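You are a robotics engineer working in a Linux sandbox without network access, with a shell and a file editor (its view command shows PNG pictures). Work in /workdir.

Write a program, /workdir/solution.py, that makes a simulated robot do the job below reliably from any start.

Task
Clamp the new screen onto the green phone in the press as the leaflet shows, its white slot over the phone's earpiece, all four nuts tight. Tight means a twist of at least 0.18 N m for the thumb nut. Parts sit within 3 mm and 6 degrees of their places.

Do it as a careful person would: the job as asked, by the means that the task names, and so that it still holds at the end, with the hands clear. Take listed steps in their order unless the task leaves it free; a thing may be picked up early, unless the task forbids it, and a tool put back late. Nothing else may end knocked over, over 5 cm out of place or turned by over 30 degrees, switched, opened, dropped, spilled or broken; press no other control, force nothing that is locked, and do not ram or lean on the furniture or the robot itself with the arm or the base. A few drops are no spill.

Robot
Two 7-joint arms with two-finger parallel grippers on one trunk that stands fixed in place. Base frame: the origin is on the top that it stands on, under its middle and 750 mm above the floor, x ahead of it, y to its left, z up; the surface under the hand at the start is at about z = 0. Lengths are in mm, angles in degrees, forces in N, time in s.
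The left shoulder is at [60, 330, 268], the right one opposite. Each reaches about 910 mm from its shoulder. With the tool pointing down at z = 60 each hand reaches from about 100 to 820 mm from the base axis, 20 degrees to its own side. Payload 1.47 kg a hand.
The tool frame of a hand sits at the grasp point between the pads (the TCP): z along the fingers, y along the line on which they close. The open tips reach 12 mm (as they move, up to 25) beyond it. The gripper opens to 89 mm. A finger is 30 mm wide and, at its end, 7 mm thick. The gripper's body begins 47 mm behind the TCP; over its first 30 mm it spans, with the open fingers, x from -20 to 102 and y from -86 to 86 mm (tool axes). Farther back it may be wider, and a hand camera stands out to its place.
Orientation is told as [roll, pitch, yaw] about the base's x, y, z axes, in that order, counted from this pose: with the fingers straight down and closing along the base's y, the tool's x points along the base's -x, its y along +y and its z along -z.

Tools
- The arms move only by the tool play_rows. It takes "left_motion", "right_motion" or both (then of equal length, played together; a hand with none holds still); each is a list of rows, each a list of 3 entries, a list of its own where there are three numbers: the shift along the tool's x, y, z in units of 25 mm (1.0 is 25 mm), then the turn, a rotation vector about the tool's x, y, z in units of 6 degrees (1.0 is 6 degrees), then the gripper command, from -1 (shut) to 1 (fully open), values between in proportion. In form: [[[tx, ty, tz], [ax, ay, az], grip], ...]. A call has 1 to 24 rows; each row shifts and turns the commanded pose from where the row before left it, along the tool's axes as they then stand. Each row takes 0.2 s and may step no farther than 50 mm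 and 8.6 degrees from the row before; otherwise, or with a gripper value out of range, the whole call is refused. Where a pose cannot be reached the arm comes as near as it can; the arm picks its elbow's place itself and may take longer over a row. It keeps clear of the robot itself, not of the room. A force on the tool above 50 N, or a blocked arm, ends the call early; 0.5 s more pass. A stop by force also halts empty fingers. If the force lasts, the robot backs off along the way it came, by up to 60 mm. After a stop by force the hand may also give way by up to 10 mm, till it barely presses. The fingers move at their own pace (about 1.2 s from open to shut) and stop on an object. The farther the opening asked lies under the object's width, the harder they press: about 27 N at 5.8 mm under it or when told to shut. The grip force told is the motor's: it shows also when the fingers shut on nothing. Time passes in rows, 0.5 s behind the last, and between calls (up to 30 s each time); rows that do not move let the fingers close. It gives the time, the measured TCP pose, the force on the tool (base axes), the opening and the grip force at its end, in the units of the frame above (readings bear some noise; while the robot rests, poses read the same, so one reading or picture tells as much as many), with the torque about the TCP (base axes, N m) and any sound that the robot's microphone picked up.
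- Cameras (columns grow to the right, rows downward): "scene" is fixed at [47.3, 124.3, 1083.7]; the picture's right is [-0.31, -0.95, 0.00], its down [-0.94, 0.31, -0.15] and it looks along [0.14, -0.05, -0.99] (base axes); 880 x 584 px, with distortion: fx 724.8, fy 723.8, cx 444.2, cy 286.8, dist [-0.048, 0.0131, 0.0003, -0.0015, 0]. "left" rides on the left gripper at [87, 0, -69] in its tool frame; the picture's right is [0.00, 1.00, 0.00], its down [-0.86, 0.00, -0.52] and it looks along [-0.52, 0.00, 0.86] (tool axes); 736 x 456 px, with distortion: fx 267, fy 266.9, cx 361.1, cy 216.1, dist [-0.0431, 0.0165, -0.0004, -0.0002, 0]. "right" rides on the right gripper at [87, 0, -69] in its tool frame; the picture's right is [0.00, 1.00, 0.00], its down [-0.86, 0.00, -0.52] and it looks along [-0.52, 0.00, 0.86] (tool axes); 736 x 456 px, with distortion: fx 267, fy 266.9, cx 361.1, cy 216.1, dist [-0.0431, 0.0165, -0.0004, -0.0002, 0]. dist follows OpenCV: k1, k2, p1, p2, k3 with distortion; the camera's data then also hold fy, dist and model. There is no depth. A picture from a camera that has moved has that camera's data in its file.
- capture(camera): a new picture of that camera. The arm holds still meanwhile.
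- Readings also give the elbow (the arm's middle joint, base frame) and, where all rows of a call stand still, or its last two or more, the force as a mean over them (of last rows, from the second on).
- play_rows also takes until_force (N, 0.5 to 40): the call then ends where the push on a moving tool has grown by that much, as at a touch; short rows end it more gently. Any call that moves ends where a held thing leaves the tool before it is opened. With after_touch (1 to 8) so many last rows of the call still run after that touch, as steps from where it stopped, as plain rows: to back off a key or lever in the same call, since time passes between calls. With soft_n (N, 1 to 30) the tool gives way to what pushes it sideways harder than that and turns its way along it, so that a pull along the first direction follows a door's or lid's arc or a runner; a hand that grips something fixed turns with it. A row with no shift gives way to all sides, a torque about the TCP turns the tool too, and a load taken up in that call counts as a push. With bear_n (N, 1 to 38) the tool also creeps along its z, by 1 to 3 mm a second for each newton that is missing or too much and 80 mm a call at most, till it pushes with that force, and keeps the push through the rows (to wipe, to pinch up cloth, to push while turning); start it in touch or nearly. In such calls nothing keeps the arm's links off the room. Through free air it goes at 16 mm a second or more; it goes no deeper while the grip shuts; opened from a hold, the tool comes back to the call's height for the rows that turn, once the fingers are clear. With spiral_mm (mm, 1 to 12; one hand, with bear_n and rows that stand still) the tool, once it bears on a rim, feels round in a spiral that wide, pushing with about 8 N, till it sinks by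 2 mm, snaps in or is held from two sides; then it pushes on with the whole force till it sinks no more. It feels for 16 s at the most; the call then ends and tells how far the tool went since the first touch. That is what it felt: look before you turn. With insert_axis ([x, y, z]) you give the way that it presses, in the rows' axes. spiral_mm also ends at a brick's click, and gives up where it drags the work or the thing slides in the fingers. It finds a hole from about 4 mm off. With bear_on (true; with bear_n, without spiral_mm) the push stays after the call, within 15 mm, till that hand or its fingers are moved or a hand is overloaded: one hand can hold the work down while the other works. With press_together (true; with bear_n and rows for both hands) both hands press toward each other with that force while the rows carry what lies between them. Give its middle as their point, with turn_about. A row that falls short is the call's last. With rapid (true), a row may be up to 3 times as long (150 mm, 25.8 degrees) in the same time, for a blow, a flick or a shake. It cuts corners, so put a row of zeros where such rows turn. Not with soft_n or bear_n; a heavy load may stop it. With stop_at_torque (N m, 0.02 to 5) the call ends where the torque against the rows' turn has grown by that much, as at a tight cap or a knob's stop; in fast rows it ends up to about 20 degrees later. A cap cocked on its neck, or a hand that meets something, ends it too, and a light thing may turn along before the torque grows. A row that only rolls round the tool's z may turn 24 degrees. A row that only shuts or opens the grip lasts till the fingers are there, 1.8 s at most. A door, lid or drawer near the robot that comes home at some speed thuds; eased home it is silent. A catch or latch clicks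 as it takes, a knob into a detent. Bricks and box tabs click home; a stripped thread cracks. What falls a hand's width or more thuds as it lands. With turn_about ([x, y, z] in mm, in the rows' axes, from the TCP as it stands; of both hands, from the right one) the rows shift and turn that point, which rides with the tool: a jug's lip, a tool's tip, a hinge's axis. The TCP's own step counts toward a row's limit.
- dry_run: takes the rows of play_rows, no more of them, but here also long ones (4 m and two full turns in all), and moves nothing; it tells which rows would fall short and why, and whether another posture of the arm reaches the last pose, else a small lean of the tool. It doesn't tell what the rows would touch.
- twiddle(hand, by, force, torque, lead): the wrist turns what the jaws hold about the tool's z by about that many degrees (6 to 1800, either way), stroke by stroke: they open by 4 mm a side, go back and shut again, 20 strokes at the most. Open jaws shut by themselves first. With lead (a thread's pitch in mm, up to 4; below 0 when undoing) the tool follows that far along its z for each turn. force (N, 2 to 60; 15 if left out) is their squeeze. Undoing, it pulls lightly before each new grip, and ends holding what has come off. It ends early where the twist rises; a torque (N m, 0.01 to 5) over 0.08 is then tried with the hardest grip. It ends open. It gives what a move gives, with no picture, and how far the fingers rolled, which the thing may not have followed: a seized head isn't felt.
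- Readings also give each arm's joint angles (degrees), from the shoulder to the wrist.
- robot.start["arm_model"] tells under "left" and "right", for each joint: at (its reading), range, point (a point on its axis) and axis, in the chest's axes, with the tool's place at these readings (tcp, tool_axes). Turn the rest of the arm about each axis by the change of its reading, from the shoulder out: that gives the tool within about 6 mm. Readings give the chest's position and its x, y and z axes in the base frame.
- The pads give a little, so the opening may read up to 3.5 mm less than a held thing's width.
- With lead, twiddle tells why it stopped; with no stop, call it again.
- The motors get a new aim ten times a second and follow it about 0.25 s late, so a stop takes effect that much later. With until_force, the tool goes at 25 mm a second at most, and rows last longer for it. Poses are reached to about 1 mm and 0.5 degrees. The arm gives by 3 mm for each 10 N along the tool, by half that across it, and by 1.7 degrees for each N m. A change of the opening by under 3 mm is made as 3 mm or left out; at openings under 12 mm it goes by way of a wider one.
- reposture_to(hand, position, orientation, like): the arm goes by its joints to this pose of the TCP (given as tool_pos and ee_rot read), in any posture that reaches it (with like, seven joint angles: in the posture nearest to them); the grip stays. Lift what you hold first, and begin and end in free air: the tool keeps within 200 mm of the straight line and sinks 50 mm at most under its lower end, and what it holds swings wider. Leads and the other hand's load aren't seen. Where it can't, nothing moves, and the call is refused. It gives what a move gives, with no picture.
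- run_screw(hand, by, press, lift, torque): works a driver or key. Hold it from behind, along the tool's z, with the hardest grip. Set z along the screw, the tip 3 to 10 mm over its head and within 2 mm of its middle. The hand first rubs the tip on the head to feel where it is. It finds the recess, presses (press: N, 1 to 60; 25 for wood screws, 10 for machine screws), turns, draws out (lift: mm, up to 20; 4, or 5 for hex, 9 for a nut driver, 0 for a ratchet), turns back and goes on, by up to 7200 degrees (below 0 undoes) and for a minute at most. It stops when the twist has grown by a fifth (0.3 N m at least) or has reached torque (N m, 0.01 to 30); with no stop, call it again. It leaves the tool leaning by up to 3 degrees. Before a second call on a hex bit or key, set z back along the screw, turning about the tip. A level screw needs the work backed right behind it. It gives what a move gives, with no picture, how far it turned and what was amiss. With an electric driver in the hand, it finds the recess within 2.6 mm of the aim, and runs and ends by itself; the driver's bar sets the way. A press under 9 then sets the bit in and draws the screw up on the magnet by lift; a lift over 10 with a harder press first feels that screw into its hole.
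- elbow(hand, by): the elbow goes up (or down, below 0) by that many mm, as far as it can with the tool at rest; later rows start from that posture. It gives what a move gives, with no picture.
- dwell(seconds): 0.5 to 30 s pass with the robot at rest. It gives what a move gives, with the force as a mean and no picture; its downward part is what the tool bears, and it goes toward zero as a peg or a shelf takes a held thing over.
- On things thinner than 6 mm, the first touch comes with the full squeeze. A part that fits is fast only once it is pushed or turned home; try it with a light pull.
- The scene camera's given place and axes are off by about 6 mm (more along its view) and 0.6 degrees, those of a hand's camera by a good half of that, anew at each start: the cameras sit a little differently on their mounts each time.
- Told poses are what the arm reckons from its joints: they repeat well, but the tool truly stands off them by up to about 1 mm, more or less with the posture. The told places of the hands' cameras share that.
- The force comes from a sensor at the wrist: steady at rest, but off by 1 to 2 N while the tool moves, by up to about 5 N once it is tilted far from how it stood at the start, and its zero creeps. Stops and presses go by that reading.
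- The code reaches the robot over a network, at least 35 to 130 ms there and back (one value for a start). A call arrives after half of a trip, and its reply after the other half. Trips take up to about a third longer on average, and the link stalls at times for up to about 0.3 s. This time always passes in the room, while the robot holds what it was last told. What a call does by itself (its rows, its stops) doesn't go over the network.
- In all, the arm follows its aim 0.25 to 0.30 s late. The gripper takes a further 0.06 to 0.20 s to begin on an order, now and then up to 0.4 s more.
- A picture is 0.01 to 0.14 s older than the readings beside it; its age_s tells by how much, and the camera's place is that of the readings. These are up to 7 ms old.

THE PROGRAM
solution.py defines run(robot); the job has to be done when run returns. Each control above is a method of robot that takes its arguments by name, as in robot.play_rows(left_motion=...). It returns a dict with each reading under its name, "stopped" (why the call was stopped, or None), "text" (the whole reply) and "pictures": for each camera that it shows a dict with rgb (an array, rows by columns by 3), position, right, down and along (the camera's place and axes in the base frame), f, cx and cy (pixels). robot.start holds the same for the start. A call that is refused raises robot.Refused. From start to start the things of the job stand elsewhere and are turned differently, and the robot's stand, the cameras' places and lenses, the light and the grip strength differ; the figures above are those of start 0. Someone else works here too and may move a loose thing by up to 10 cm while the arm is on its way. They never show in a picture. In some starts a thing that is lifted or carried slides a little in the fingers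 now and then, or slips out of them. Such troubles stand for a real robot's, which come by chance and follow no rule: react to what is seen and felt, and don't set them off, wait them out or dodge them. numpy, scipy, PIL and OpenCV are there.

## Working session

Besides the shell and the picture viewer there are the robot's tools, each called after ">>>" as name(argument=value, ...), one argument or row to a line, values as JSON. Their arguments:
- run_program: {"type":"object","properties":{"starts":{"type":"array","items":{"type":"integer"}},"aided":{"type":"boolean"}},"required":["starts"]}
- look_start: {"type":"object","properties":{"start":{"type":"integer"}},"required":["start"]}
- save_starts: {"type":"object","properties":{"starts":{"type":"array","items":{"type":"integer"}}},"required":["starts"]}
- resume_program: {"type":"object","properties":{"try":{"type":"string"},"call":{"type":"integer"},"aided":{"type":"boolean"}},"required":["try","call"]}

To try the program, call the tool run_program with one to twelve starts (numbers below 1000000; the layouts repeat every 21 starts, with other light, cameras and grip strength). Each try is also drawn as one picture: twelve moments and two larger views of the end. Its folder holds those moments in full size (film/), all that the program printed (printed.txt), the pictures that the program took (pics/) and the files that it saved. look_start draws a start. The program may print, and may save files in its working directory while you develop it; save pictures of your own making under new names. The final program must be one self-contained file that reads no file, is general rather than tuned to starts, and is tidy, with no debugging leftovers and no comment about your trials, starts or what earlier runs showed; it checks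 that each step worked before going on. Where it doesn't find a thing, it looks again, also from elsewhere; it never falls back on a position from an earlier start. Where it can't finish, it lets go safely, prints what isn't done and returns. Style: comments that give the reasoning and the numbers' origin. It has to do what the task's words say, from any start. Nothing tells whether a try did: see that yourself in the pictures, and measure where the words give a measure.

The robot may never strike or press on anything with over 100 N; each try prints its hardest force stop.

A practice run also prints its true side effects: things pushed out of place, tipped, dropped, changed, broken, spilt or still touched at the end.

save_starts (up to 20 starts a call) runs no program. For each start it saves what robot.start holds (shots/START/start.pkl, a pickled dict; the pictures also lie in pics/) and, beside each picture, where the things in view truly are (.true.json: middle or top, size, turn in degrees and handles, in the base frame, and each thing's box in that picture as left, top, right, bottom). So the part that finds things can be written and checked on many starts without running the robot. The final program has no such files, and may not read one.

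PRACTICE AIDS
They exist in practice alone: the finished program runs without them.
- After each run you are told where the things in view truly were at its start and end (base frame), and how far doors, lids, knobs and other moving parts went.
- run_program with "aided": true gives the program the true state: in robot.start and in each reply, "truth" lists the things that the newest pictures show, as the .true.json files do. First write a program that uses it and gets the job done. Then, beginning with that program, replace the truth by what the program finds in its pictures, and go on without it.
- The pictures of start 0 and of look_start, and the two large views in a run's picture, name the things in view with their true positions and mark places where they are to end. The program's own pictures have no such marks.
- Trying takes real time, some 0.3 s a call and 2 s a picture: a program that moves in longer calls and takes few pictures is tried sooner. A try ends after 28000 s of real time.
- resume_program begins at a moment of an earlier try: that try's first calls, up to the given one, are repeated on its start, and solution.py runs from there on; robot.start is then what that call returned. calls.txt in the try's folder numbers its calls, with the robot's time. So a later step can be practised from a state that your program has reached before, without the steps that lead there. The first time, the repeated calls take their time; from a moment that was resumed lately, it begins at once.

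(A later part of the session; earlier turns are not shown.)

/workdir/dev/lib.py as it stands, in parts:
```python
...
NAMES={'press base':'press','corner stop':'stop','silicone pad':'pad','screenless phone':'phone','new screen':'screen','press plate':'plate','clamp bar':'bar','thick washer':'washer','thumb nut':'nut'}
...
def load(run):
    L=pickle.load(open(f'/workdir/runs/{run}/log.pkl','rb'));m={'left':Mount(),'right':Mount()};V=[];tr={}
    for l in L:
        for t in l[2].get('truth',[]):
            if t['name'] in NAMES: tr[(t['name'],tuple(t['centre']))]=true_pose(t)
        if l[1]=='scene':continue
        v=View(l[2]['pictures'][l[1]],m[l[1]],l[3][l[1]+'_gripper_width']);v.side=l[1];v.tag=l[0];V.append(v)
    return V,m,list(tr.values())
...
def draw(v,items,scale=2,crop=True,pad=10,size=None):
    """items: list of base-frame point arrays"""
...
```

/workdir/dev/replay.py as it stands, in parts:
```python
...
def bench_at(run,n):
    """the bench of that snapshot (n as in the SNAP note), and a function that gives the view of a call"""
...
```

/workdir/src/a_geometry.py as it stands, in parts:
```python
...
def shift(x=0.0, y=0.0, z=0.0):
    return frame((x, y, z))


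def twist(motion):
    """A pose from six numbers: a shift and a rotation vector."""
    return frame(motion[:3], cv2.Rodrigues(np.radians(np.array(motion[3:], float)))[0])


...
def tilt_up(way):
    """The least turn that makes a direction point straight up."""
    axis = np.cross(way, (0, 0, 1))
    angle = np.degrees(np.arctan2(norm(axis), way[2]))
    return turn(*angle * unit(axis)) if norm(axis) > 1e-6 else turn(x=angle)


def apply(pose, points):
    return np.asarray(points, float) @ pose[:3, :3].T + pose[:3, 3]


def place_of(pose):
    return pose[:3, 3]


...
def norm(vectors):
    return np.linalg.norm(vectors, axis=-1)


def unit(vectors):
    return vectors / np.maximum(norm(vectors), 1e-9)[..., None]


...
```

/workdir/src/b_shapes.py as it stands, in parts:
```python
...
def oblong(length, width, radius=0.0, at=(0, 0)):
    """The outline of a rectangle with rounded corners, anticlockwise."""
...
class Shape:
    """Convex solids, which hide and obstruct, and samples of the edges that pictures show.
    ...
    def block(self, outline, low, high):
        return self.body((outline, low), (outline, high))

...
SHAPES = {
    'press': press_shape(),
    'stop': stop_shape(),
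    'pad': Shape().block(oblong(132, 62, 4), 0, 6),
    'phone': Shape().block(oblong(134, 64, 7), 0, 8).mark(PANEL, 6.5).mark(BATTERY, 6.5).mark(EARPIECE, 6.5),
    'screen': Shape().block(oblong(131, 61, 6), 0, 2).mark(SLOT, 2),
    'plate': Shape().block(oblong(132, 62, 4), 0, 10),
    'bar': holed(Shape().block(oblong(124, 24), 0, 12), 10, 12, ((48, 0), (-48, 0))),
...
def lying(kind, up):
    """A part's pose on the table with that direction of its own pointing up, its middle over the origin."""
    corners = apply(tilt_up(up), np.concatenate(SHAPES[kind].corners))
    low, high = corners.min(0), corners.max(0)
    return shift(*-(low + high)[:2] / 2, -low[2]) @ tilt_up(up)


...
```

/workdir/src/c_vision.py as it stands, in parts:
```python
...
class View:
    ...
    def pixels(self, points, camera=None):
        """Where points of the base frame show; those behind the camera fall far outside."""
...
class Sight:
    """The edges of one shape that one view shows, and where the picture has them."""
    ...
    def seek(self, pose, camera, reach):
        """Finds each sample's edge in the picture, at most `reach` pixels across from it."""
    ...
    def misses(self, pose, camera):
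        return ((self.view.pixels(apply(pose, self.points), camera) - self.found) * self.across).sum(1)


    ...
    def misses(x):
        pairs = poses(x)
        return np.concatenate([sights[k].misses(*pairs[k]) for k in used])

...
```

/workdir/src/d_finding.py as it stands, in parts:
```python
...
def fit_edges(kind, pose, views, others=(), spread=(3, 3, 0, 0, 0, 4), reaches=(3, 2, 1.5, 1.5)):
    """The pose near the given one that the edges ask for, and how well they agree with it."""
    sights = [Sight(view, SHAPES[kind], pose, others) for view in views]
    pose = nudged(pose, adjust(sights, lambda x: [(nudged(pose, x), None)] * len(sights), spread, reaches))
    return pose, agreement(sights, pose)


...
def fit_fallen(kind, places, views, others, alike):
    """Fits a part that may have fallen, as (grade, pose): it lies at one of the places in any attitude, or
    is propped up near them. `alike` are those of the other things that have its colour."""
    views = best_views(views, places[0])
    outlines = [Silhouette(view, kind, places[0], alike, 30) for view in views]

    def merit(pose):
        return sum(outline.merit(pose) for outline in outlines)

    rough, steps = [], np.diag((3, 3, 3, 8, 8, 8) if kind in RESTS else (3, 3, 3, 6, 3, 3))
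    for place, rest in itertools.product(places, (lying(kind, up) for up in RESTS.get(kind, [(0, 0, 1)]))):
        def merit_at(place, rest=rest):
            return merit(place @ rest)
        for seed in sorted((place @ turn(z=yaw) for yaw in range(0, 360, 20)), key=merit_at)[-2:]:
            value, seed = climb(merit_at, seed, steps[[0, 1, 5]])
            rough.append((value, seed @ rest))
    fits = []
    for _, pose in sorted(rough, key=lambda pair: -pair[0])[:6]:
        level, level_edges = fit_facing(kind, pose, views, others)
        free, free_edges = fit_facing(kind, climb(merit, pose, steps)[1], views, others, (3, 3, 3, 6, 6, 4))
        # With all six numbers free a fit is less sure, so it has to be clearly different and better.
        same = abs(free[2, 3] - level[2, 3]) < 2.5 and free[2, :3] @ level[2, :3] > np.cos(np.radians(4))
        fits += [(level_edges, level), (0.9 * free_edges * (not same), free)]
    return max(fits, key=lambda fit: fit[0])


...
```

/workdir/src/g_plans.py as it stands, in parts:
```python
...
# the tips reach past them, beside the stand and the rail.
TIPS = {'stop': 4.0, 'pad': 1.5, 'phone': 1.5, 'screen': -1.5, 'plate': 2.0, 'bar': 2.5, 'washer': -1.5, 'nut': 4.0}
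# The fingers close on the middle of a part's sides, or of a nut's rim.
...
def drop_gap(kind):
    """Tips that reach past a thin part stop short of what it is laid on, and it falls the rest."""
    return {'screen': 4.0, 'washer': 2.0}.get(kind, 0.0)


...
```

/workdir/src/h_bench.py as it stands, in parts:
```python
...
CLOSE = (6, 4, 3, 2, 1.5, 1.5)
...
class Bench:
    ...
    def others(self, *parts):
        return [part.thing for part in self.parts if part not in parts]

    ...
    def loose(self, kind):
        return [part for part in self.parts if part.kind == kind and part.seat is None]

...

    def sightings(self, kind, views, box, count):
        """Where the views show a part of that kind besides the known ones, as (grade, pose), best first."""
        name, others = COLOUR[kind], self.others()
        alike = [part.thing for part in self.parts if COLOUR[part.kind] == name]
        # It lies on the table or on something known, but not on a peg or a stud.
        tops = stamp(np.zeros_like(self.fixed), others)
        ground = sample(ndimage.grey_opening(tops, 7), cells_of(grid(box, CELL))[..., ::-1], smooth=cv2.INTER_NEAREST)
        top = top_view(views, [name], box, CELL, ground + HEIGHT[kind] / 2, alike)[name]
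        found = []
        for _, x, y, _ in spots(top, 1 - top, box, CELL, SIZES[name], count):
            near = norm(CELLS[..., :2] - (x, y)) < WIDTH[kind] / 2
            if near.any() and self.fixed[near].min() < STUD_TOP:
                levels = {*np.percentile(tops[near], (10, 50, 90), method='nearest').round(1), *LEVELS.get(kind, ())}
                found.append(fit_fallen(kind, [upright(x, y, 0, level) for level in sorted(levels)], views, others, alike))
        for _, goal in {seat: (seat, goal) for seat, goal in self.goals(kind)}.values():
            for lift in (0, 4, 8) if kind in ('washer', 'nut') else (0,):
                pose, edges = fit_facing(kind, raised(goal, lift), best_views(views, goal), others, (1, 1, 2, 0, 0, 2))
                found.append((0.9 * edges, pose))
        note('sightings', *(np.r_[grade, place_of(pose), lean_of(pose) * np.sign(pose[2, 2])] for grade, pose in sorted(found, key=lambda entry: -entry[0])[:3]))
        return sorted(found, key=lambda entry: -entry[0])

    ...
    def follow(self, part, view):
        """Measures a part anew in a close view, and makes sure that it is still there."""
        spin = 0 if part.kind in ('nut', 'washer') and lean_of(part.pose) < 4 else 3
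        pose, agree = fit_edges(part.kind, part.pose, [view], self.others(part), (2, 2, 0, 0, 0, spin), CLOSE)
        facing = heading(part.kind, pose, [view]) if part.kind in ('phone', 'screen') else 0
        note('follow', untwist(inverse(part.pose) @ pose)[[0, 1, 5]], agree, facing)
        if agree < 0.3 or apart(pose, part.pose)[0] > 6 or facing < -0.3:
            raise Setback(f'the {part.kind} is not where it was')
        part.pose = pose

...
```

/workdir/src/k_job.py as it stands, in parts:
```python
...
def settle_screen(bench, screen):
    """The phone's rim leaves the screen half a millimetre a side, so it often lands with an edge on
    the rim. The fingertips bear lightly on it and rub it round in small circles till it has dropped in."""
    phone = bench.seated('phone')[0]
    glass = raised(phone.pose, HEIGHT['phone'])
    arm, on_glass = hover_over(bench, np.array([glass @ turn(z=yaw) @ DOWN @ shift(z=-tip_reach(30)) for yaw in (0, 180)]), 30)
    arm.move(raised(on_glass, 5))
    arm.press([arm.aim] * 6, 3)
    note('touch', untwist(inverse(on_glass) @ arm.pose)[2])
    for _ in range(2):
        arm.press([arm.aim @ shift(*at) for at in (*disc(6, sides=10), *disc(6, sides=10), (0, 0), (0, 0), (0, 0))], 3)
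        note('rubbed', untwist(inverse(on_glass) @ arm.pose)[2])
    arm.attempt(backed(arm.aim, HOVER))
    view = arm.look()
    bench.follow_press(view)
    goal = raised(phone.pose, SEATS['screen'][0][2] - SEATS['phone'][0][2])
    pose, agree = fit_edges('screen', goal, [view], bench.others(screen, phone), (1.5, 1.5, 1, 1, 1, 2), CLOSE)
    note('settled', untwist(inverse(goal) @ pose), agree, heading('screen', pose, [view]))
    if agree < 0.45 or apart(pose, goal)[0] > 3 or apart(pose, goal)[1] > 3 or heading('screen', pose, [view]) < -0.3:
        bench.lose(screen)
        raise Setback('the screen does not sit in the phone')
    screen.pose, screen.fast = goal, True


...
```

```bash
cd /workdir; cat dev/stat.py; python3 dev/stat.py 032 follow 5; python3 dev/stat.py 027 follow 5; grep -h " follow " runs/027*/notes.txt runs/032*/notes.txt | awk '{gsub(/[][]/,""); print $6}' | sort -n | awk '{a[NR]=$1} END{for(i=1;i<=40;i++) printf "%s ",a[i]; print NR}'; grep -h " held " runs/032*/notes.txt | awk '{gsub(/[][]/,""); print $9}' | sort -n | head -12 | tr '\n' ' '; echo;  grep -h " press " runs/032*/notes.txt | awk '{gsub(/[][]/,""); print $7}' | sort -n | head -12 | tr '\n' ' '; grep -h "CATCH\|NUT\|twiddle" runs/032_start146/notes.txt | cut -c1-120
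```

```text
# stat.py RUN word : per kind percentiles of the numbers in notes that begin with that word
import sys,glob,re,numpy as np,collections
np.set_printoptions(suppress=True,precision=1,linewidth=200)
D=collections.defaultdict(list)
for f in glob.glob(f'/workdir/runs/{sys.argv[1]}_start*/notes.txt'):
    k='-'
    for l in open(f):
        w=l.split()
        if len(w)>2 and w[1]=='PLAN': k=w[2]+('' if '] None' not in l else '*')
        if len(w)>2 and w[1]==sys.argv[2]: D[k].append([float(x) for x in re.findall(r'-?\d+\.?\d*',' '.join(w[2:]))][:int(sys.argv[3]) if len(sys.argv)>3 else 7])
for k,v in D.items():
    n=min(map(len,v));v=np.array([x[:n] for x in v]);print(k,len(v),' | '.join('%.1f %.2f %.1f'%tuple(np.percentile(c,(0,50,100))) for c in v.T))
stop 26 -2.1 0.01 1.5 | -0.7 -0.08 1.2 | -0.4 0.04 3.2 | 0.3 0.83 0.9 | 0.0 0.00 0.0
stop* 14 -1.0 -0.03 1.6 | -0.7 0.07 0.9 | -5.8 0.12 0.6 | 0.3 0.84 1.0 | 0.0 0.00 0.0
pad 3 0.3 0.60 1.1 | -0.7 -0.10 0.6 | -0.3 -0.15 -0.1 | 0.4 0.61 0.6 | 0.0 0.00 0.0
phone* 3 -0.3 -0.24 0.7 | -0.4 0.15 0.2 | -0.3 0.03 0.2 | 0.8 0.86 0.9 | 2.2 2.30 2.8
phone 4 -0.2 0.04 0.2 | -0.3 -0.26 -0.1 | -0.0 0.01 0.0 | 0.8 0.88 0.9 | 2.6 2.70 2.8
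screen 7 -0.4 -0.05 0.4 | -0.5 0.00 0.5 | -0.1 0.01 0.1 | 0.7 0.92 1.0 | 3.4 3.60 3.9
plate 3 -0.5 -0.16 0.6 | -0.7 0.09 0.2 | -0.0 0.05 0.1 | 0.5 0.55 0.7 | 0.0 0.00 0.0
bar 6 -0.2 0.07 0.3 | -0.1 0.14 0.2 | -0.1 -0.08 0.2 | 0.7 0.82 0.9 | 0.0 0.00 0.0
bar* 3 -1.4 -0.02 0.3 | -0.7 0.35 0.4 | -0.1 0.02 0.1 | 0.7 0.73 0.8 | 0.0 0.00 0.0
washer 12 -0.5 -0.09 0.3 | 0.0 0.21 0.5 | 0.0 -0.00 0.0 | 0.6 0.82 0.9 | 0.0 0.00 0.0
nut 21 -0.6 -0.04 0.5 | -0.6 0.15 0.5 | 0.0 0.00 0.0 | 0.7 0.85 1.0 | 0.0 0.00 0.0
nut* 5 -0.1 0.21 0.6 | -0.5 -0.07 0.4 | 0.0 0.00 0.0 | 0.7 0.95 1.0 | 0.0 0.00 0.0
stop 148 -2.6 -0.05 3.6 | -4.6 -0.11 4.5 | 0.0 0.00 0.0 | 0.0 0.00 0.0 | 0.0 0.00 0.0
stop* 81 -2.7 -0.06 2.7 | -2.5 0.02 3.0 | 0.0 0.00 0.0 | 0.0 0.00 0.0 | 0.0 0.00 0.0
pad 44 -2.3 0.03 2.6 | -1.9 0.02 2.4 | 0.0 0.00 0.0 | 0.0 0.00 0.0 | 0.0 0.00 0.0
phone* 27 -1.4 -0.07 1.7 | -0.6 0.08 1.0 | 0.0 0.00 0.0 | 0.0 0.00 0.0 | 0.0 0.00 0.0
phone 40 -1.9 -0.11 1.9 | -0.7 -0.05 0.9 | 0.0 0.00 0.0 | 0.0 0.00 0.0 | 0.0 0.00 0.0
screen 41 -1.6 0.09 1.8 | -1.6 0.00 6.4 | 0.0 0.00 0.0 | 0.0 0.00 0.0 | 0.0 0.00 0.0
plate 43 -1.8 0.01 2.7 | -1.0 0.02 1.2 | 0.0 0.00 0.0 | 0.0 0.00 0.0 | 0.0 0.00 0.0
bar 82 -2.4 -0.01 2.7 | -1.1 -0.03 1.0 | 0.0 0.00 0.0 | 0.0 0.00 0.0 | 0.0 0.00 0.0
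washer 149 -2.6 0.09 1.5 | -1.0 0.16 2.5 | 0.0 0.00 0.0 | 0.0 0.00 0.0 | 0.0 0.00 0.0
nut 124 -2.4 -0.08 1.1 | -1.1 0.03 3.3 | 0.0 0.00 0.0 | 0.0 0.00 0.0 | 0.0 0.00 0.0
nut* 12 -0.8 -0.17 2.1 | -2.0 0.04 1.7 | 0.0 0.00 0.0 | 0.0 0.00 0.0 | 0.0 0.00 0.0
bar* 23 -2.8 -0.23 1.8 | -1.0 -0.17 0.9 | 0.0 0.00 0.0 | 0.0 0.00 0.0 | 0.0 0.00 0.0
pad* 4 -0.9 -0.29 0.0 | -1.5 0.16 1.3 | 0.0 0.00 0.0 | 0.0 0.00 0.0 | 0.0 0.00 0.0
plate* 4 -1.9 0.37 2.6 | -0.6 0.33 0.9 | 0.0 0.00 0.0 | 0.0 0.00 0.0 | 0.0 0.00 0.0
0.00 0.00 0.00 0.00 0.00 0.00 0.00 0.00 0.00 0.00 0.00 0.00 0.00 0.00 0.00 0.00 0.00 0.00 0.00 0.00 0.00 0.00 0.00 0.00 0.00 0.00 0.00 0.00 0.00 0.00 0.00 0.00 0.00 0.00 0.00 0.00 0.00 0.00 0.00 0.00 929
and and and and and thing thing thing thing thing where where 
0.49 0.55 0.65 0.65 0.68 0.68 0.69 0.70 0.71 0.71 0.72 0.72 594 CATCH 3.6 True 61 61 [-0.40 0.80 -1.0]
596 twiddle 930 62 None
597 twiddle 1700 61 None
659 CATCH 73 True 59 59 [2.1 -0.60 -0.20]
661 twiddle 654 61 None
662 twiddle 1664 56 None
663 twiddle 1700 56 None
699 CATCH 25 True 61 61 [-2.5 3.3 -1.2]
701 twiddle 890 61 None
702 twiddle 1700 59 None
773 CATCH 0 True 62 62 [0.10 1.4 0.60]
775 twiddle 1010 63 None
776 twiddle 1700 61 None
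780 NUT 0 [-0.25 -0.10] 55 0.85
782 STOP twiddle the twist at the wrist rose to the torque asked for
782 twiddle 415 57 the twist at the wrist rose to the torque asked for
788 NUT 2 [-0.04 0.03] 55 0.93
790 STOP twiddle it turns too hard, or the strokes slip, at about 0.24 N m
790 twiddle 310 59 it turns too hard, or the strokes slip, at about 0.24 N m
794 NUT 1 [-0.20 0.10] 54 0.82
796 STOP twiddle the twist at the wrist rose to the torque asked for
796 twiddle 402 59 the twist at the wrist rose to the torque asked for
802 NUT 3 [-0.24 -0.62] 54 0.96
804 STOP twiddle the twist at the wrist rose to the torque asked for
804 twiddle 360 59 the twist at the wrist rose to the torque asked for
808 NUT 0 [0.31 0.22] 55 0.94
810 STOP twiddle the twist at the wrist rose to the torque asked for
810 twiddle 20 60 the twist at the wrist rose to the torque asked for
814 NUT 2 [-0.10 0.16] 54 0.96
816 STOP twiddle the twist at the wrist rose to the torque asked for
816 twiddle 10.0 59 the twist at the wrist rose to the torque asked for
821 NUT 1 [-0.16 -0.19] 54 0.93
823 STOP twiddle the twist at the wrist rose to the torque asked for
823 twiddle 1.0 59 the twist at the wrist rose to the torque asked for
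826 NUT 3 [-0.32 -0.62] 55 0.81
828 STOP twiddle the twist at the wrist rose to the torque asked for
828 twiddle 1.0 60 the twist at the wrist rose to the torque asked for
```

```bash
cd /workdir; grep -A9 "PLAN pad\|PLAN plate" runs/032_start146/notes.txt | grep "SNAP\|PLAN\|follow\|held" | cut -c1-100; grep -B1 "PLAN pad\|PLAN plate" runs/032_start146/notes.txt | grep SNAP
```

```text
300 PLAN pad right [459 -6.8 0.00] 0 0.67 0.00 0.00 [39 27 -0.00 118 -0.00 35 124]
304 follow [1.1 0.56 -0.15] 0.61 0
307 follow [0.35 -0.10 -0.05] 0.61 0
310 follow [0.60 -0.67 -0.27] 0.40 0
312 held [-0.90 0.43 -1.2 -0.21 -0.75 -0.34] 0.57
314 held [-1.2 0.06 -0.37 0.11 -0.13 -0.08] 0.71
422 PLAN plate left [534 463 0.00] 0 0.81 0.00 0.00 [-14.1 24 -1.6 124 1.2 33 52]
427 follow [0.62 -0.73 0.05] 0.67 0
430 follow [-0.16 0.23 0.11] 0.55 0
433 follow [-0.47 0.09 -0.02] 0.50 0
436 held [0.27 -0.24 -0.65 0.31 0.19 -0.18] 0.69
438 held [-0.19 -0.29 -0.73 0.31 0.04 -0.10] 0.80
300 SNAP 292
422 SNAP 414
```

```bash
cd /workdir/dev; export OMP_NUM_THREADS=1; cat > t23.py <<'E'
from replay import *
ims=[]
for snap,kind,calls in ((292,'pad',(307,310)),(414,'plate',(430,433))):
    b,view,R=bench_at('032_start146',snap);p=b.loose(kind)[0]
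    for c in calls:
        v=view(c);pose,a=fit_edges(kind,p.pose,[v],b.others(p),(2,2,0,0,0,3),CLOSE)
        s=Sight(v,SHAPES[kind],pose,b.others(p));s.seek(pose,None,2.0);m=s.misses(pose,None);hit=(s.weight>0)&(abs(m)<.9)
        im=cv2.resize(v.rgb,None,fx=3,fy=3,interpolation=cv2.INTER_CUBIC);uv=(v.pixels(apply(pose,s.points))+.5)*3-.5
        for u,h,w in zip(uv,hit,s.weight): cv2.circle(im,(int(u[0]),int(u[1])),2,(0,255,0) if h else (0,255,255) if w>0 else (255,0,255),-1)
        lo=np.maximum(uv.min(0)-25,0).astype(int);hi=(uv.max(0)+25).astype(int);im=im[lo[1]:hi[1],lo[0]:hi[0]];f=800/im.shape[0]
        ims.append(cv2.resize(im,(int(im.shape[1]*f),800)));print(kind,a,np.round(m[~hit&(s.weight>0)],1))
cv2.imwrite('/tmp/v.png',np.hstack([ims[1],ims[3]])[...,::-1])
E
python3 t23.py
```

```text
pad 0.8409090909090909 [ 1.1  1.3  1.5  2.   2.   2.   1.2 -2.   1.8  1.2  1.2]
pad 0.7435897435897436 [ 1.   0.9  1.3 -1.2 -1.1  1.2  1.7  1. ]
plate 0.5454545454545454 [1.1 2.  1.9 1.9 1.8 1.8 1.7 1.6 1.6 1.7 1.8 1.8 1.8 1.8 1.7 1.5 1.5 1.4 1.3 1.1 1.  1.1 1.4 1.2 1.  1.  1.1 1.4 1.6 1.7 1.4 2.  1.6 1.5]
plate 0.5063291139240507 [ 1.1  2.   2.   2.   1.8  1.5  1.   1.7  1.9  1.6  1.2  1.2  0.9  0.9  1.3  1.7  1.   1.3  1.1  1.5  1.7  1.6 -0.9  2.   1.  -1.5]
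```

View /tmp/v.png

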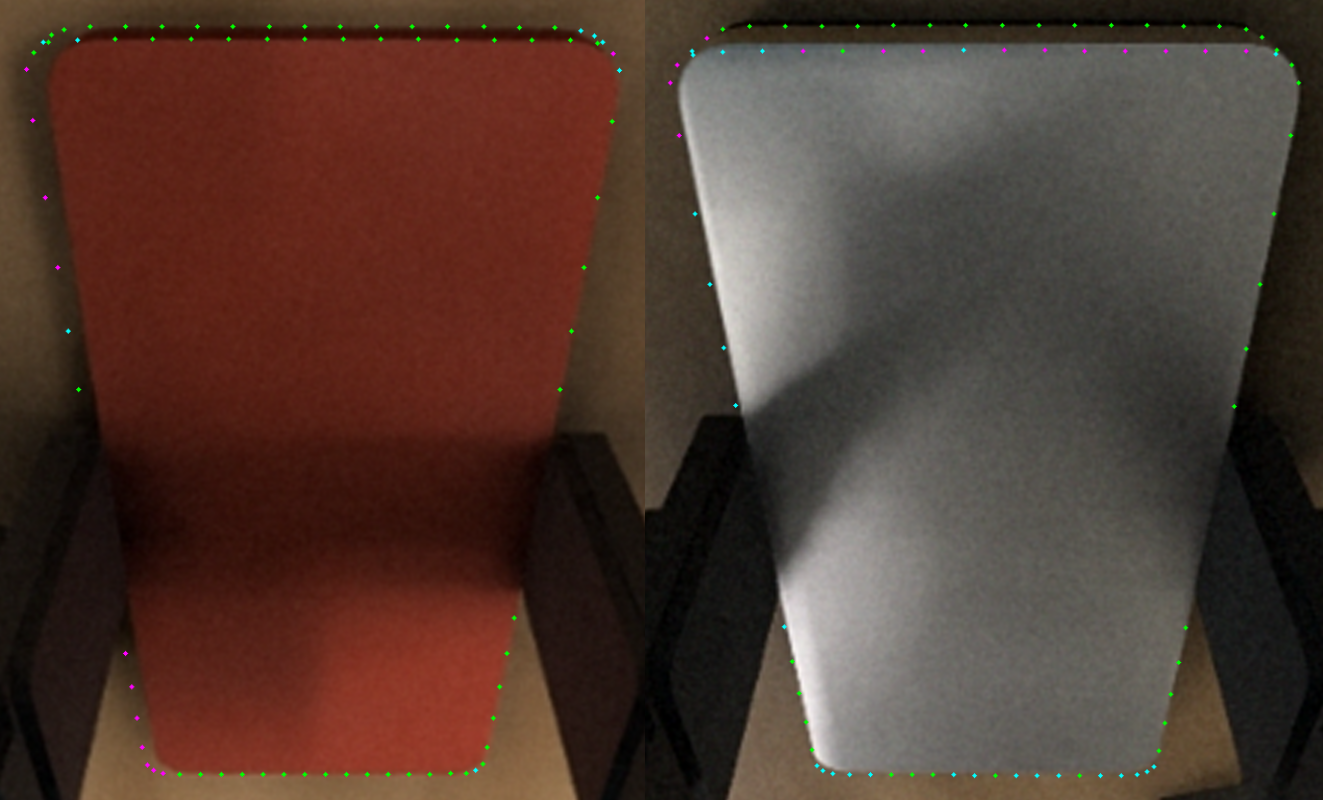

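```bash
cd /workdir; python3 dev/stat.py 032 grip 1; python3 dev/stat.py 027 grip 1; python3 - <<'E'
import json,glob
f=sorted(glob.glob('/workdir/shots/*/**/*scene*.true.json',recursive=True))
for ff in f[:3]:
    d=json.load(open(ff));d=d if isinstance(d,list) else d.get('things',d)
    seen=set()
    for t in d:
        if t['name'] not in seen and any(w in t['name'] for w in ('pad','plate','screen','phone','bar','washer','nut','stop','press','stand','rail')): seen.add(t['name']);print(t['name'],t.get('size'),t.get('yaw'),end=' | ')
    print()
E
```

```text
stop 8 -0.1 -0.05 0.0
stop* 4 -0.1 0.00 0.1
pad 1 -2.0 -2.00 -2.0
phone* 1 0.0 0.00 0.0
phone 1 0.0 0.00 0.0
screen 3 -7.8 -6.70 -0.2
plate 1 -0.1 -0.10 -0.1
bar 2 -0.1 -0.10 -0.1
bar* 1 -0.1 -0.10 -0.1
washer 4 -0.1 -0.10 -0.1
nut 7 -1.2 -0.40 -0.1
nut* 2 -1.6 -1.60 -1.6
stop 47 -0.3 -0.10 0.2
stop* 25 -0.4 -0.10 0.1
pad 11 -2.1 -1.60 -1.3
phone* 7 -0.1 0.00 0.1
phone 10 -0.1 0.00 0.1
screen 10 -0.3 -0.20 -0.1
plate 11 -0.1 0.00 0.1
bar 21 -0.1 0.00 0.1
washer 39 -10.4 0.00 0.1
nut 33 -1.6 -0.40 0.1
nut* 3 -0.9 -0.40 -0.3
bar* 5 -0.1 0.00 0.0
pad* 1 -2.0 -2.00 -2.0
plate* 1 0.4 0.40 0.4
press base [190.0, 130.0, 64.0] -5.0 | corner stop [32.0, 32.0, 19.0] 123.0 | silicone pad [132.0, 62.0, 6.0] -71.0 | screenless phone [134.0, 64.0, 8.0] -115.0 | new screen [131.0, 61.0, 2.0] -90.0 | press plate [132.0, 62.0, 10.0] 178.0 | clamp bar [24.0, 124.0, 12.0] 159.0 | thick washer [20.0, 20.0, 4.0] -90.0 | thumb nut [28.0, 27.0, 16.0] 16.0 | 
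press base [190.0, 130.0, 64.0] 140.0 | corner stop [32.0, 32.0, 19.0] -86.0 | silicone pad [132.0, 62.0, 6.0] -88.0 | new screen [131.0, 61.0, 2.0] -90.0 | press plate [132.0, 62.0, 10.0] -111.0 | clamp bar [24.0, 124.0, 12.0] -90.0 | thick washer [20.0, 20.0, 4.0] -90.0 | thumb nut [28.0, 27.0, 16.0] 100.0 | 
press base [190.0, 130.0, 64.0] -103.0 | corner stop [32.0, 32.0, 19.0] 0.0 | silicone pad [132.0, 62.0, 6.0] -24.0 | screenless phone [134.0, 64.0, 8.0] -84.0 | new screen [131.0, 61.0, 2.0] -88.0 | press plate [132.0, 62.0, 10.0] -90.0 | clamp bar [24.0, 124.0, 12.0] -87.0 | thick washer [20.0, 20.0, 4.0] -90.0 | thumb nut [28.0, 27.0, 16.0] 120.0 | 
```

```bash
cd /workdir/dev; export OMP_NUM_THREADS=1; cat > t24.py <<'E'
from replay import *
b,view,R=bench_at('032_start146',414);p=b.loose('plate')[0]
caps=[i for i in range(300,445) if R.log[i-1][0]=='capture']
ims=[]
for c in (360,363,371,427,430):
    v=view(c);s=Sight(v,SHAPES['plate'],p.pose)
    if s.share>.5:
        ims.append(draw(v,[apply(p.pose,s.points[::6])],6,size=520));print(c)
ims=[np.pad(i,((0,520-i.shape[0]),(0,0),(0,0))) for i in ims]
cv2.imwrite('/tmp/v.png',np.hstack(ims[:4])[...,::-1])
E
python3 t24.py
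```

```text
360
363
371
427
430
```

View /tmp/v.png

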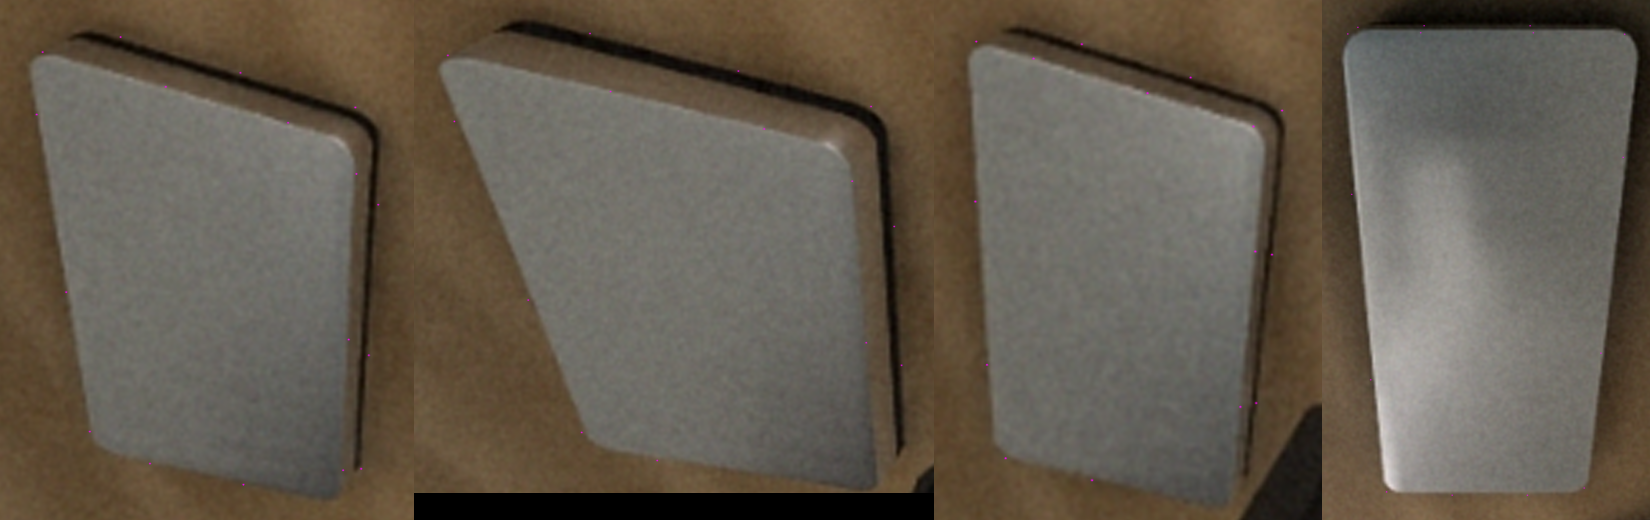

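```bash
cd /workdir/dev; export OMP_NUM_THREADS=1; cat > t25.py <<'E'
from replay import *
b,view,R=bench_at('032_start146',414);p=b.loose('plate')[0]
V=[view(c) for c in (360,363,371,427,430,433)]
res=[]
for r,ins,h in itertools.product((4,5,6,7),(0,.5,1,1.5),(1.5,2,3)):
    SHAPES['plate']=Shape().block(oblong(132,62,r),h,10).block(oblong(132-2*ins,62-2*ins,r-ins),0,h)
    a=[fit_edges('plate',p.pose,[v],b.others(p),(2,2,0,0,0,3),CLOSE)[1] for v in V];res.append((np.mean(a),r,ins,h,np.round(a,2)))
for x in sorted(res,key=lambda x:-x[0])[:6]: print(x)
for r in (4,5,6,7):
    SHAPES['plate']=Shape().block(oblong(132,62,r),0,10);print(r,np.round([fit_edges('plate',p.pose,[v],b.others(p),(2,2,0,0,0,3),CLOSE)[1] for v in V],2))
b,view,R=bench_at('032_start146',292);p=b.loose('pad')[0];V=[view(c) for c in (304,307,310)]
for r,w in itertools.product((4,5,6,7),(60,61,62)):
    SHAPES['pad']=Shape().block(oblong(132,w,r),0,6);print(r,w,np.round([fit_edges('pad',p.pose,[v],b.others(p),(2,2,0,0,0,3),CLOSE)[1] for v in V],2))
E
python3 t25.py
```

```text
(np.float64(0.8151028652308367), 7, 1, 1.5, array([0.88, 0.73, 0.97, 0.82, 0.78, 0.71]))
(np.float64(0.8146236227390703), 6, 1, 1.5, array([0.87, 0.73, 0.96, 0.8 , 0.77, 0.75]))
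(np.float64(0.8141514644944085), 7, 1.5, 1.5, array([0.84, 0.77, 0.96, 0.82, 0.78, 0.71]))
(np.float64(0.8023084551071714), 6, 1.5, 1.5, array([0.83, 0.73, 0.93, 0.8 , 0.77, 0.75]))
(np.float64(0.7981044462703958), 6, 1, 2, array([0.84, 0.51, 0.9 , 0.82, 0.85, 0.86]))
(np.float64(0.7946397876651803), 7, 1, 2, array([0.78, 0.52, 0.89, 0.82, 0.88, 0.88]))
4 [0.75 0.55 0.82 0.67 0.55 0.51]
5 [0.77 0.6  0.92 0.76 0.6  0.75]
6 [0.9  0.65 0.94 0.8  0.71 0.81]
7 [0.91 0.67 0.95 0.8  0.76 0.85]
4 60 [0.61 0.73 0.83]
4 61 [0.6  0.72 0.68]
4 62 [0.61 0.84 0.74]
5 60 [0.61 0.77 0.96]
5 61 [0.74 0.79 0.76]
5 62 [0.67 0.95 0.77]
6 60 [0.63 0.74 0.95]
6 61 [0.74 0.78 0.79]
6 62 [0.8  0.96 0.75]
7 60 [0.61 0.71 0.88]
7 61 [0.74 0.71 0.74]
7 62 [0.83 0.94 0.69]
```

```bash
cd /workdir; python3 - <<'E'
import re
def sub(f,a,b):
    s=open(f).read();assert s.count(a)==1,(f,a,s.count(a));open(f,'w').write(s.replace(a,b))
sub('src/b_shapes.py',"'pad': Shape().block(oblong(132, 62, 4), 0, 6)","'pad': Shape().block(oblong(132, 62, 6), 0, 6)")
sub('src/b_shapes.py',"'plate': Shape().block(oblong(132, 62, 4), 0, 10)","'plate': Shape().block(oblong(132, 62, 6.5), 0, 10)")
sub('src/b_shapes.py',"""    low, high = corners.min(0), corners.max(0)
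    return shift(*-(low + high)[:2] / 2, -low[2]) @ tilt_up(up)""","""    return shift(*-corners.mean(0)[:2], -corners[:, 2].min()) @ tilt_up(up)""")
sub('src/d_finding.py',"key=merit_at)[-2:]:","key=merit_at)[-3:]:")
sub('src/g_plans.py',"'screen': -1.5,","'screen': -3.0,")
sub('src/g_plans.py',"{'screen': 4.0, 'washer': 2.0}","{'screen': 5.5, 'washer': 2.0}")
sub('src/h_bench.py',"if agree < 0.3 or apart","if agree < 0.45 or apart")
E
cat > /tmp/sub.py <<'E'
def sub(f,a,b):
    import glob
    f=glob.glob(f'/workdir/src/{f}_*.py')[0] if len(f)==1 else f
    s=open(f).read();assert s.count(a)==1,(f,a,s.count(a));open(f,'w').write(s.replace(a,b))
E
cp /tmp/sub.py dev/sub.py; cd dev; export OMP_NUM_THREADS=1; cat > t26.py <<'E'
# t26.py RUN_startS : redo every look_for of that run offline, compare with the truth
from replay import *
import re,time
for run in sys.argv[1:]:
    notes=open(f'/workdir/runs/{run}/notes.txt').read().split('\n');snap=None;prev=0
    for l in notes:
        w=l.split()
        if len(w)>2 and w[1]=='SNAP': snap=int(w[2]);prev=int(w[0])
        if len(w)>2 and w[1]=='sightings':
            n=int(w[0]);b,view,R=bench_at(run,snap)
            caps=[i for i in range(prev+1,n+1) if R.log[i-1][0]=='capture'];prev=n
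            if len(caps)>3 or not b.lost or not caps: continue
            kind=b.lost[-1].kind;V=[view(i) for i in caps];c=np.mean([place_of(v.tool) for v in V],0);t=time.time()
            S=b.sightings(kind,V,np.repeat(c[:2],2)+(-170,170,-170,170),5)
            if not S: continue
            g,p=S[0];tr=[t for i in range(n-7,n+1) if isinstance(R.log[i-1][2],dict) for t in R.log[i-1][2].get('truth',[]) if NAMES.get(t['name'])==kind]
            cs=apply(p,np.concatenate(SHAPES[kind].corners));mid=(cs.min(0)+cs.max(0))/2
            T=min(tr,key=lambda t:norm(np.array(t['centre'])-mid)) if tr else {}
            print(run,n,kind,'%.2f'%g,'2nd %.2f'%(S[1][0] if len(S)>1 else 0),mid.round(),'tilt %.0f'%np.degrees(np.arccos(p[2,2])),'| true',T.get('centre'),T.get('tilt'),'%.0fs'%(time.time()-t))
E
python3 t26.py 032_start138 032_start146
```

```text
032_start138 74 stop 0.82 2nd 0.21 [ 320. -110.   10.] tilt 0 | true [319.0, -110.0, 10.0] 0 1s
032_start138 104 stop 0.72 2nd 0.14 [ 320. -110.    9.] tilt 0 | true [319.0, -110.0, 10.0] 0 1s
032_start138 111 stop 0.14 2nd 0.10 [220. -86.  26.] tilt 0 | true [202.0, 6.0, 10.0] 0 0s
032_start138 117 stop 0.69 2nd 0.16 [202.   3.  10.] tilt 0 | true [202.0, 6.0, 10.0] 0 1s
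032_start138 124 stop 0.77 2nd 0.14 [ 321. -111.    9.] tilt 0 | true [319.0, -110.0, 10.0] 0 0s
032_start138 173 stop 0.88 2nd 0.73 [ 320. -109.    9.] tilt 0 | true [319.0, -110.0, 10.0] 0 1s
032_start138 185 stop 0.72 2nd 0.22 [ 272. -322.   11.] tilt 7 | true [269.0, -320.0, 12.0] 7 1s
032_start138 220 stop 0.73 2nd 0.19 [ 271. -322.   11.] tilt 7 | true [269.0, -320.0, 12.0] 7 1s
032_start138 226 stop 0.80 2nd 0.19 [ 320. -110.    9.] tilt 0 | true [319.0, -110.0, 10.0] 0 1s
032_start138 232 stop 0.12 2nd 0.08 [ 213. -151.   25.] tilt 0 | true [218.0, -85.0, 24.0] 0 0s
032_start138 341 stop 0.71 2nd 0.00 [ 337. -357.   10.] tilt 0 | true [332.0, -356.0, 10.0] 0 1s
032_start138 370 stop 0.81 2nd 0.22 [ 320. -110.   10.] tilt 0 | true [319.0, -110.0, 10.0] 0 1s
032_start138 384 stop 0.71 2nd 0.14 [ 337. -357.   10.] tilt 0 | true [332.0, -356.0, 10.0] 0 1s
032_start138 390 stop 0.68 2nd 0.07 [ 214. -150.   24.] tilt 0 | true [212.0, -149.0, 24.0] 0 0s
032_start138 396 stop 0.71 2nd 0.15 [ 321. -110.   10.] tilt 0 | true [319.0, -110.0, 10.0] 0 1s
032_start138 521 stop 0.81 2nd 0.17 [ 320. -110.   10.] tilt 0 | true [319.0, -110.0, 10.0] 0 1s
032_start138 551 stop 0.71 2nd 0.22 [ 320. -110.    9.] tilt 0 | true [319.0, -110.0, 10.0] 0 1s
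032_start138 557 stop 0.73 2nd 0.15 [ 337. -357.   10.] tilt 0 | true [332.0, -356.0, 10.0] 0 1s
032_start138 563 stop 0.08 2nd 0.06 [  78. -137.   22.] tilt 0 | true [212.0, -149.0, 24.0] 0 0s
032_start146 191 stop 0.78 2nd 0.44 [405.  93.  10.] tilt 180 | true [404.0, 88.0, 10.0] 0 1s
032_start146 197 stop 0.83 2nd 0.18 [405.  92.  10.] tilt 0 | true [404.0, 88.0, 10.0] 0 1s
032_start146 224 stop 0.84 2nd 0.50 [405.  93.  10.] tilt 0 | true [404.0, 88.0, 10.0] 0 1s
032_start146 231 stop 0.85 2nd 0.25 [405.  92.  10.] tilt 0 | true [404.0, 88.0, 10.0] 0 1s
032_start146 243 stop 0.83 2nd 0.45 [405.  93.  10.] tilt 0 | true [404.0, 88.0, 10.0] 0 1s
032_start146 271 stop 0.75 2nd 0.50 [405.  92.  10.] tilt 0 | true [404.0, 88.0, 10.0] 0 1s
032_start146 279 stop 0.86 2nd 0.16 [405.  92.  10.] tilt 0 | true [404.0, 88.0, 10.0] 0 1s
032_start146 375 screen 0.89 2nd 0.68 [354. 383.  13.] tilt 0 | true [354.0, 383.0, 13.0] 0 1s
032_start146 394 screen 0.90 2nd 0.65 [337. 383.  13.] tilt 0 | true [337.0, 383.0, 13.0] 0 1s
032_start146 618 nut 0.88 2nd 0.49 [440. -64.   8.] tilt 0 | true [375.0, -205.0, 8.0] 0 1s
032_start146 638 nut 0.75 2nd 0.33 [498. -28.   8.] tilt 180 | true [375.0, -205.0, 8.0] 0 0s
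032_start146 725 nut 0.87 2nd 0.49 [463.   7.   8.] tilt 0 | true [386.0, 156.0, 63.0] 0 1s
032_start146 749 nut 0.83 2nd 0.27 [161.  38.   8.] tilt 0 | true [386.0, 156.0, 63.0] 0 0s
```

```bash
cd /workdir/dev; export OMP_NUM_THREADS=1; cat > t27.py <<'E'
from replay import *
FLIP=shift(z=19)@twist((0,0,0,*(180*unit(np.array((1,1,0.))))))
for run in sys.argv[1:]:
    notes=open(f'/workdir/runs/{run}/notes.txt').read().split('\n');snap=None;prev=0
    for l in notes:
        w=l.split()
        if len(w)>2 and w[1]=='SNAP': snap=int(w[2]);prev=int(w[0])
        if len(w)>2 and w[1]=='sightings':
            n=int(w[0]);b,view,R=bench_at(run,snap)
            caps=[i for i in range(prev+1,n+1) if R.log[i-1][0]=='capture'];prev=n
            if len(caps)>3 or not b.lost or not caps or b.lost[-1].kind!='stop': continue
            kind='stop';V=[view(i) for i in caps];c=np.mean([place_of(v.tool) for v in V],0)
            g,p=b.sightings(kind,V,np.repeat(c[:2],2)+(-170,170,-170,170),5)[0]
            if g<.5: continue
            if p[2,2]<0: p=p@FLIP
            out=[]
            for q in (p,p@FLIP):
                q,a=fit_edges('stop',q,V,b.others());out+=[round(a,2),[round(fit_edges('stop',q,[v],b.others())[1],2) for v in V]]
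            print(n,*out)
E
python3 t27.py 032_start138 032_start146 | sed 's/np.float64//g'
```

```text
74 0.82 [(0.78), (0.81), (0.88)] 0.77 [(0.74), (0.78), (0.86)]
104 0.72 [(0.69), (0.63), (0.85)] 0.69 [(0.63), (0.63), (0.87)]
117 0.64 [(0.81), 0.0, (0.76)] 0.59 [(0.68), 0.0, (0.72)]
124 0.79 [(0.78), (0.86), 0.0] 0.65 [(0.63), (1.0), 0.0]
173 0.88 [(0.9), (0.95), (0.81)] 0.81 [(0.81), (0.91), (0.77)]
185 0.8 [(0.86), (0.81), (0.7)] 0.78 [(0.84), (0.85), (0.66)]
220 0.81 [(0.78), (0.87), (0.79)] 0.76 [(0.72), (0.89), (0.72)]
226 0.8 [(0.76), (0.76), (0.9)] 0.77 [(0.74), (0.77), (0.82)]
341 0.71 [(0.7), (0.79), (0.68)] 0.68 [(0.65), (0.86), (0.61)]
370 0.8 [(0.85), (0.87), (0.8)] 0.75 [(0.75), (0.87), (0.77)]
384 0.7 [(0.72), (0.79), (0.66)] 0.7 [(0.65), (0.84), (0.63)]
390 0.7 [(0.79), (0.91), 0.0] 0.69 [(0.76), (0.74), 0.0]
396 0.71 [(0.84), (0.62), (0.72)] 0.7 [(0.81), (0.64), (0.65)]
521 0.81 [(0.81), (0.9), (0.76)] 0.75 [(0.7), (0.87), (0.75)]
551 0.71 [(0.69), (0.65), (0.82)] 0.69 [(0.67), (0.61), (0.86)]
557 0.73 [(0.68), (0.85), (0.67)] 0.69 [(0.66), (0.89), (0.59)]
191 0.78 [(0.82), (0.74), (0.75)] 0.78 [(0.85), (0.71), (0.7)]
197 0.83 [(0.78), (0.84), (0.84)] 0.76 [(0.79), (0.75), (0.75)]
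224 0.84 [(0.82), (0.94), (0.77)] 0.82 [(0.79), (0.91), (0.75)]
231 0.85 [(0.86), (0.91), (0.83)] 0.76 [(0.74), (0.85), (0.74)]
243 0.83 [(0.81), (0.91), (0.76)] 0.8 [(0.81), (0.88), (0.75)]
271 0.75 [(0.77), (0.71), (0.79)] 0.73 [(0.79), (0.68), (0.74)]
279 0.86 [(0.85), (0.94), (0.87)] 0.83 [(0.86), (0.9), (0.78)]
```

```bash
cd /workdir/dev; export OMP_NUM_THREADS=1; cat > t28.py <<'E'
from replay import *
FLIP=shift(z=19)@twist((0,0,0,*(180*unit(np.array((1,1,0.))))))
def score(q,V,others,mode):
    out=[]
    for v in V:
        qq,a=fit_edges('stop',q,[v],others,(1,1,0,0,0,1.5),(2,1.5,1.5))
        s=Sight(v,SHAPES['stop'],qq,others)
        if len(s.points)<20: continue
        s.seek(qq,None,2.5);m=s.misses(qq,None);P=s.points
        sel=(P[:,:2]<-5).all(1)&(abs(s.ways[:,2])<.5)&(s.weight>0)
        if mode==1: sel&=(apply(qq,P)[:,2]>10)
        out+=list(np.exp(-(m[sel]/.7)**2)*s.weight[sel])
    return np.sum(out)/max(len(out),1),np.sum(out)
for run in sys.argv[1:]:
    notes=open(f'/workdir/runs/{run}/notes.txt').read().split('\n');snap=None;prev=0
    for l in notes:
        w=l.split()
        if len(w)>2 and w[1]=='SNAP': snap=int(w[2]);prev=int(w[0])
        if len(w)>2 and w[1]=='sightings':
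            n=int(w[0]);b,view,R=bench_at(run,snap)
            caps=[i for i in range(prev+1,n+1) if R.log[i-1][0]=='capture'];prev=n
            if len(caps)>3 or not b.lost or not caps or b.lost[-1].kind!='stop': continue
            kind='stop';V=[view(i) for i in caps];c=np.mean([place_of(v.tool) for v in V],0)
            g,p=b.sightings(kind,V,np.repeat(c[:2],2)+(-170,170,-170,170),5)[0]
            if g<.5: continue
            if p[2,2]<0: p=p@FLIP
            print(n,*(np.array(score(q,V,b.others(),mode)) for mode in (0,1) for q in (p,p@FLIP)))
E
python3 t28.py 032_start138 032_start146 | sed 's/np.float64//g'
```

```text
74 [ 0.53 45.71] [ 0.22 10.49] [ 0.57 42.44] [0.24 9.47]
104 [ 0.36 30.57] [ 0.21 12.26] [ 0.36 24.18] [0.18 7.61]
117 [ 0.61 27.28] [0.06 1.68] [ 0.61 27.28] [0.06 1.68]
124 [ 0.46 16.4 ] [0.06 1.26] [ 0.62 14.15] [0.08 1.16]
173 [ 0.51 37.41] [0.12 5.12] [ 0.51 35.16] [0.12 4.75]
185 [ 0.46 37.64] [ 0.27 13.89] [ 0.46 32.03] [ 0.26 10.87]
220 [ 0.43 36.13] [ 0.23 11.2 ] [ 0.44 32.11] [0.21 8.36]
226 [ 0.64 54.87] [ 0.28 14.67] [ 0.67 49.1 ] [ 0.32 13.38]
341 [ 0.32 27.87] [0.16 8.03] [ 0.36 26.45] [0.19 7.59]
370 [ 0.47 44.02] [ 0.23 13.83] [ 0.49 35.85] [0.2 8.4]
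384 [ 0.3  23.75] [0.15 6.91] [ 0.32 22.62] [0.15 5.9 ]
390 [0.36 6.93] [0.28 5.31] [0.36 6.93] [0.28 5.31]
396 [ 0.41 38.35] [ 0.28 17.4 ] [ 0.48 31.54] [0.2 8.1]
521 [ 0.48 47.28] [ 0.23 13.08] [ 0.51 39.29] [0.18 7.41]
551 [ 0.38 31.53] [ 0.23 12.79] [ 0.41 25.9 ] [0.19 7.44]
557 [ 0.36 29.14] [0.17 6.88] [ 0.38 27.87] [0.19 6.21]
191 [ 0.49 45.71] [ 0.29 14.69] [ 0.52 39.7 ] [0.25 9.76]
197 [ 0.67 54.14] [0.07 2.93] [ 0.66 48.85] [0.07 2.76]
224 [ 0.51 48.19] [ 0.29 16.63] [ 0.53 41.18] [ 0.26 10.38]
231 [ 0.69 63.82] [0.13 8.3 ] [ 0.68 46.72] [0.17 6.97]
243 [ 0.57 48.27] [ 0.24 11.98] [ 0.62 44.62] [ 0.27 10.91]
271 [ 0.48 42.78] [ 0.26 13.88] [ 0.51 35.13] [0.16 5.78]
279 [ 0.66 52.79] [0.11 5.23] [ 0.66 47.94] [0.12 5.1 ]
```

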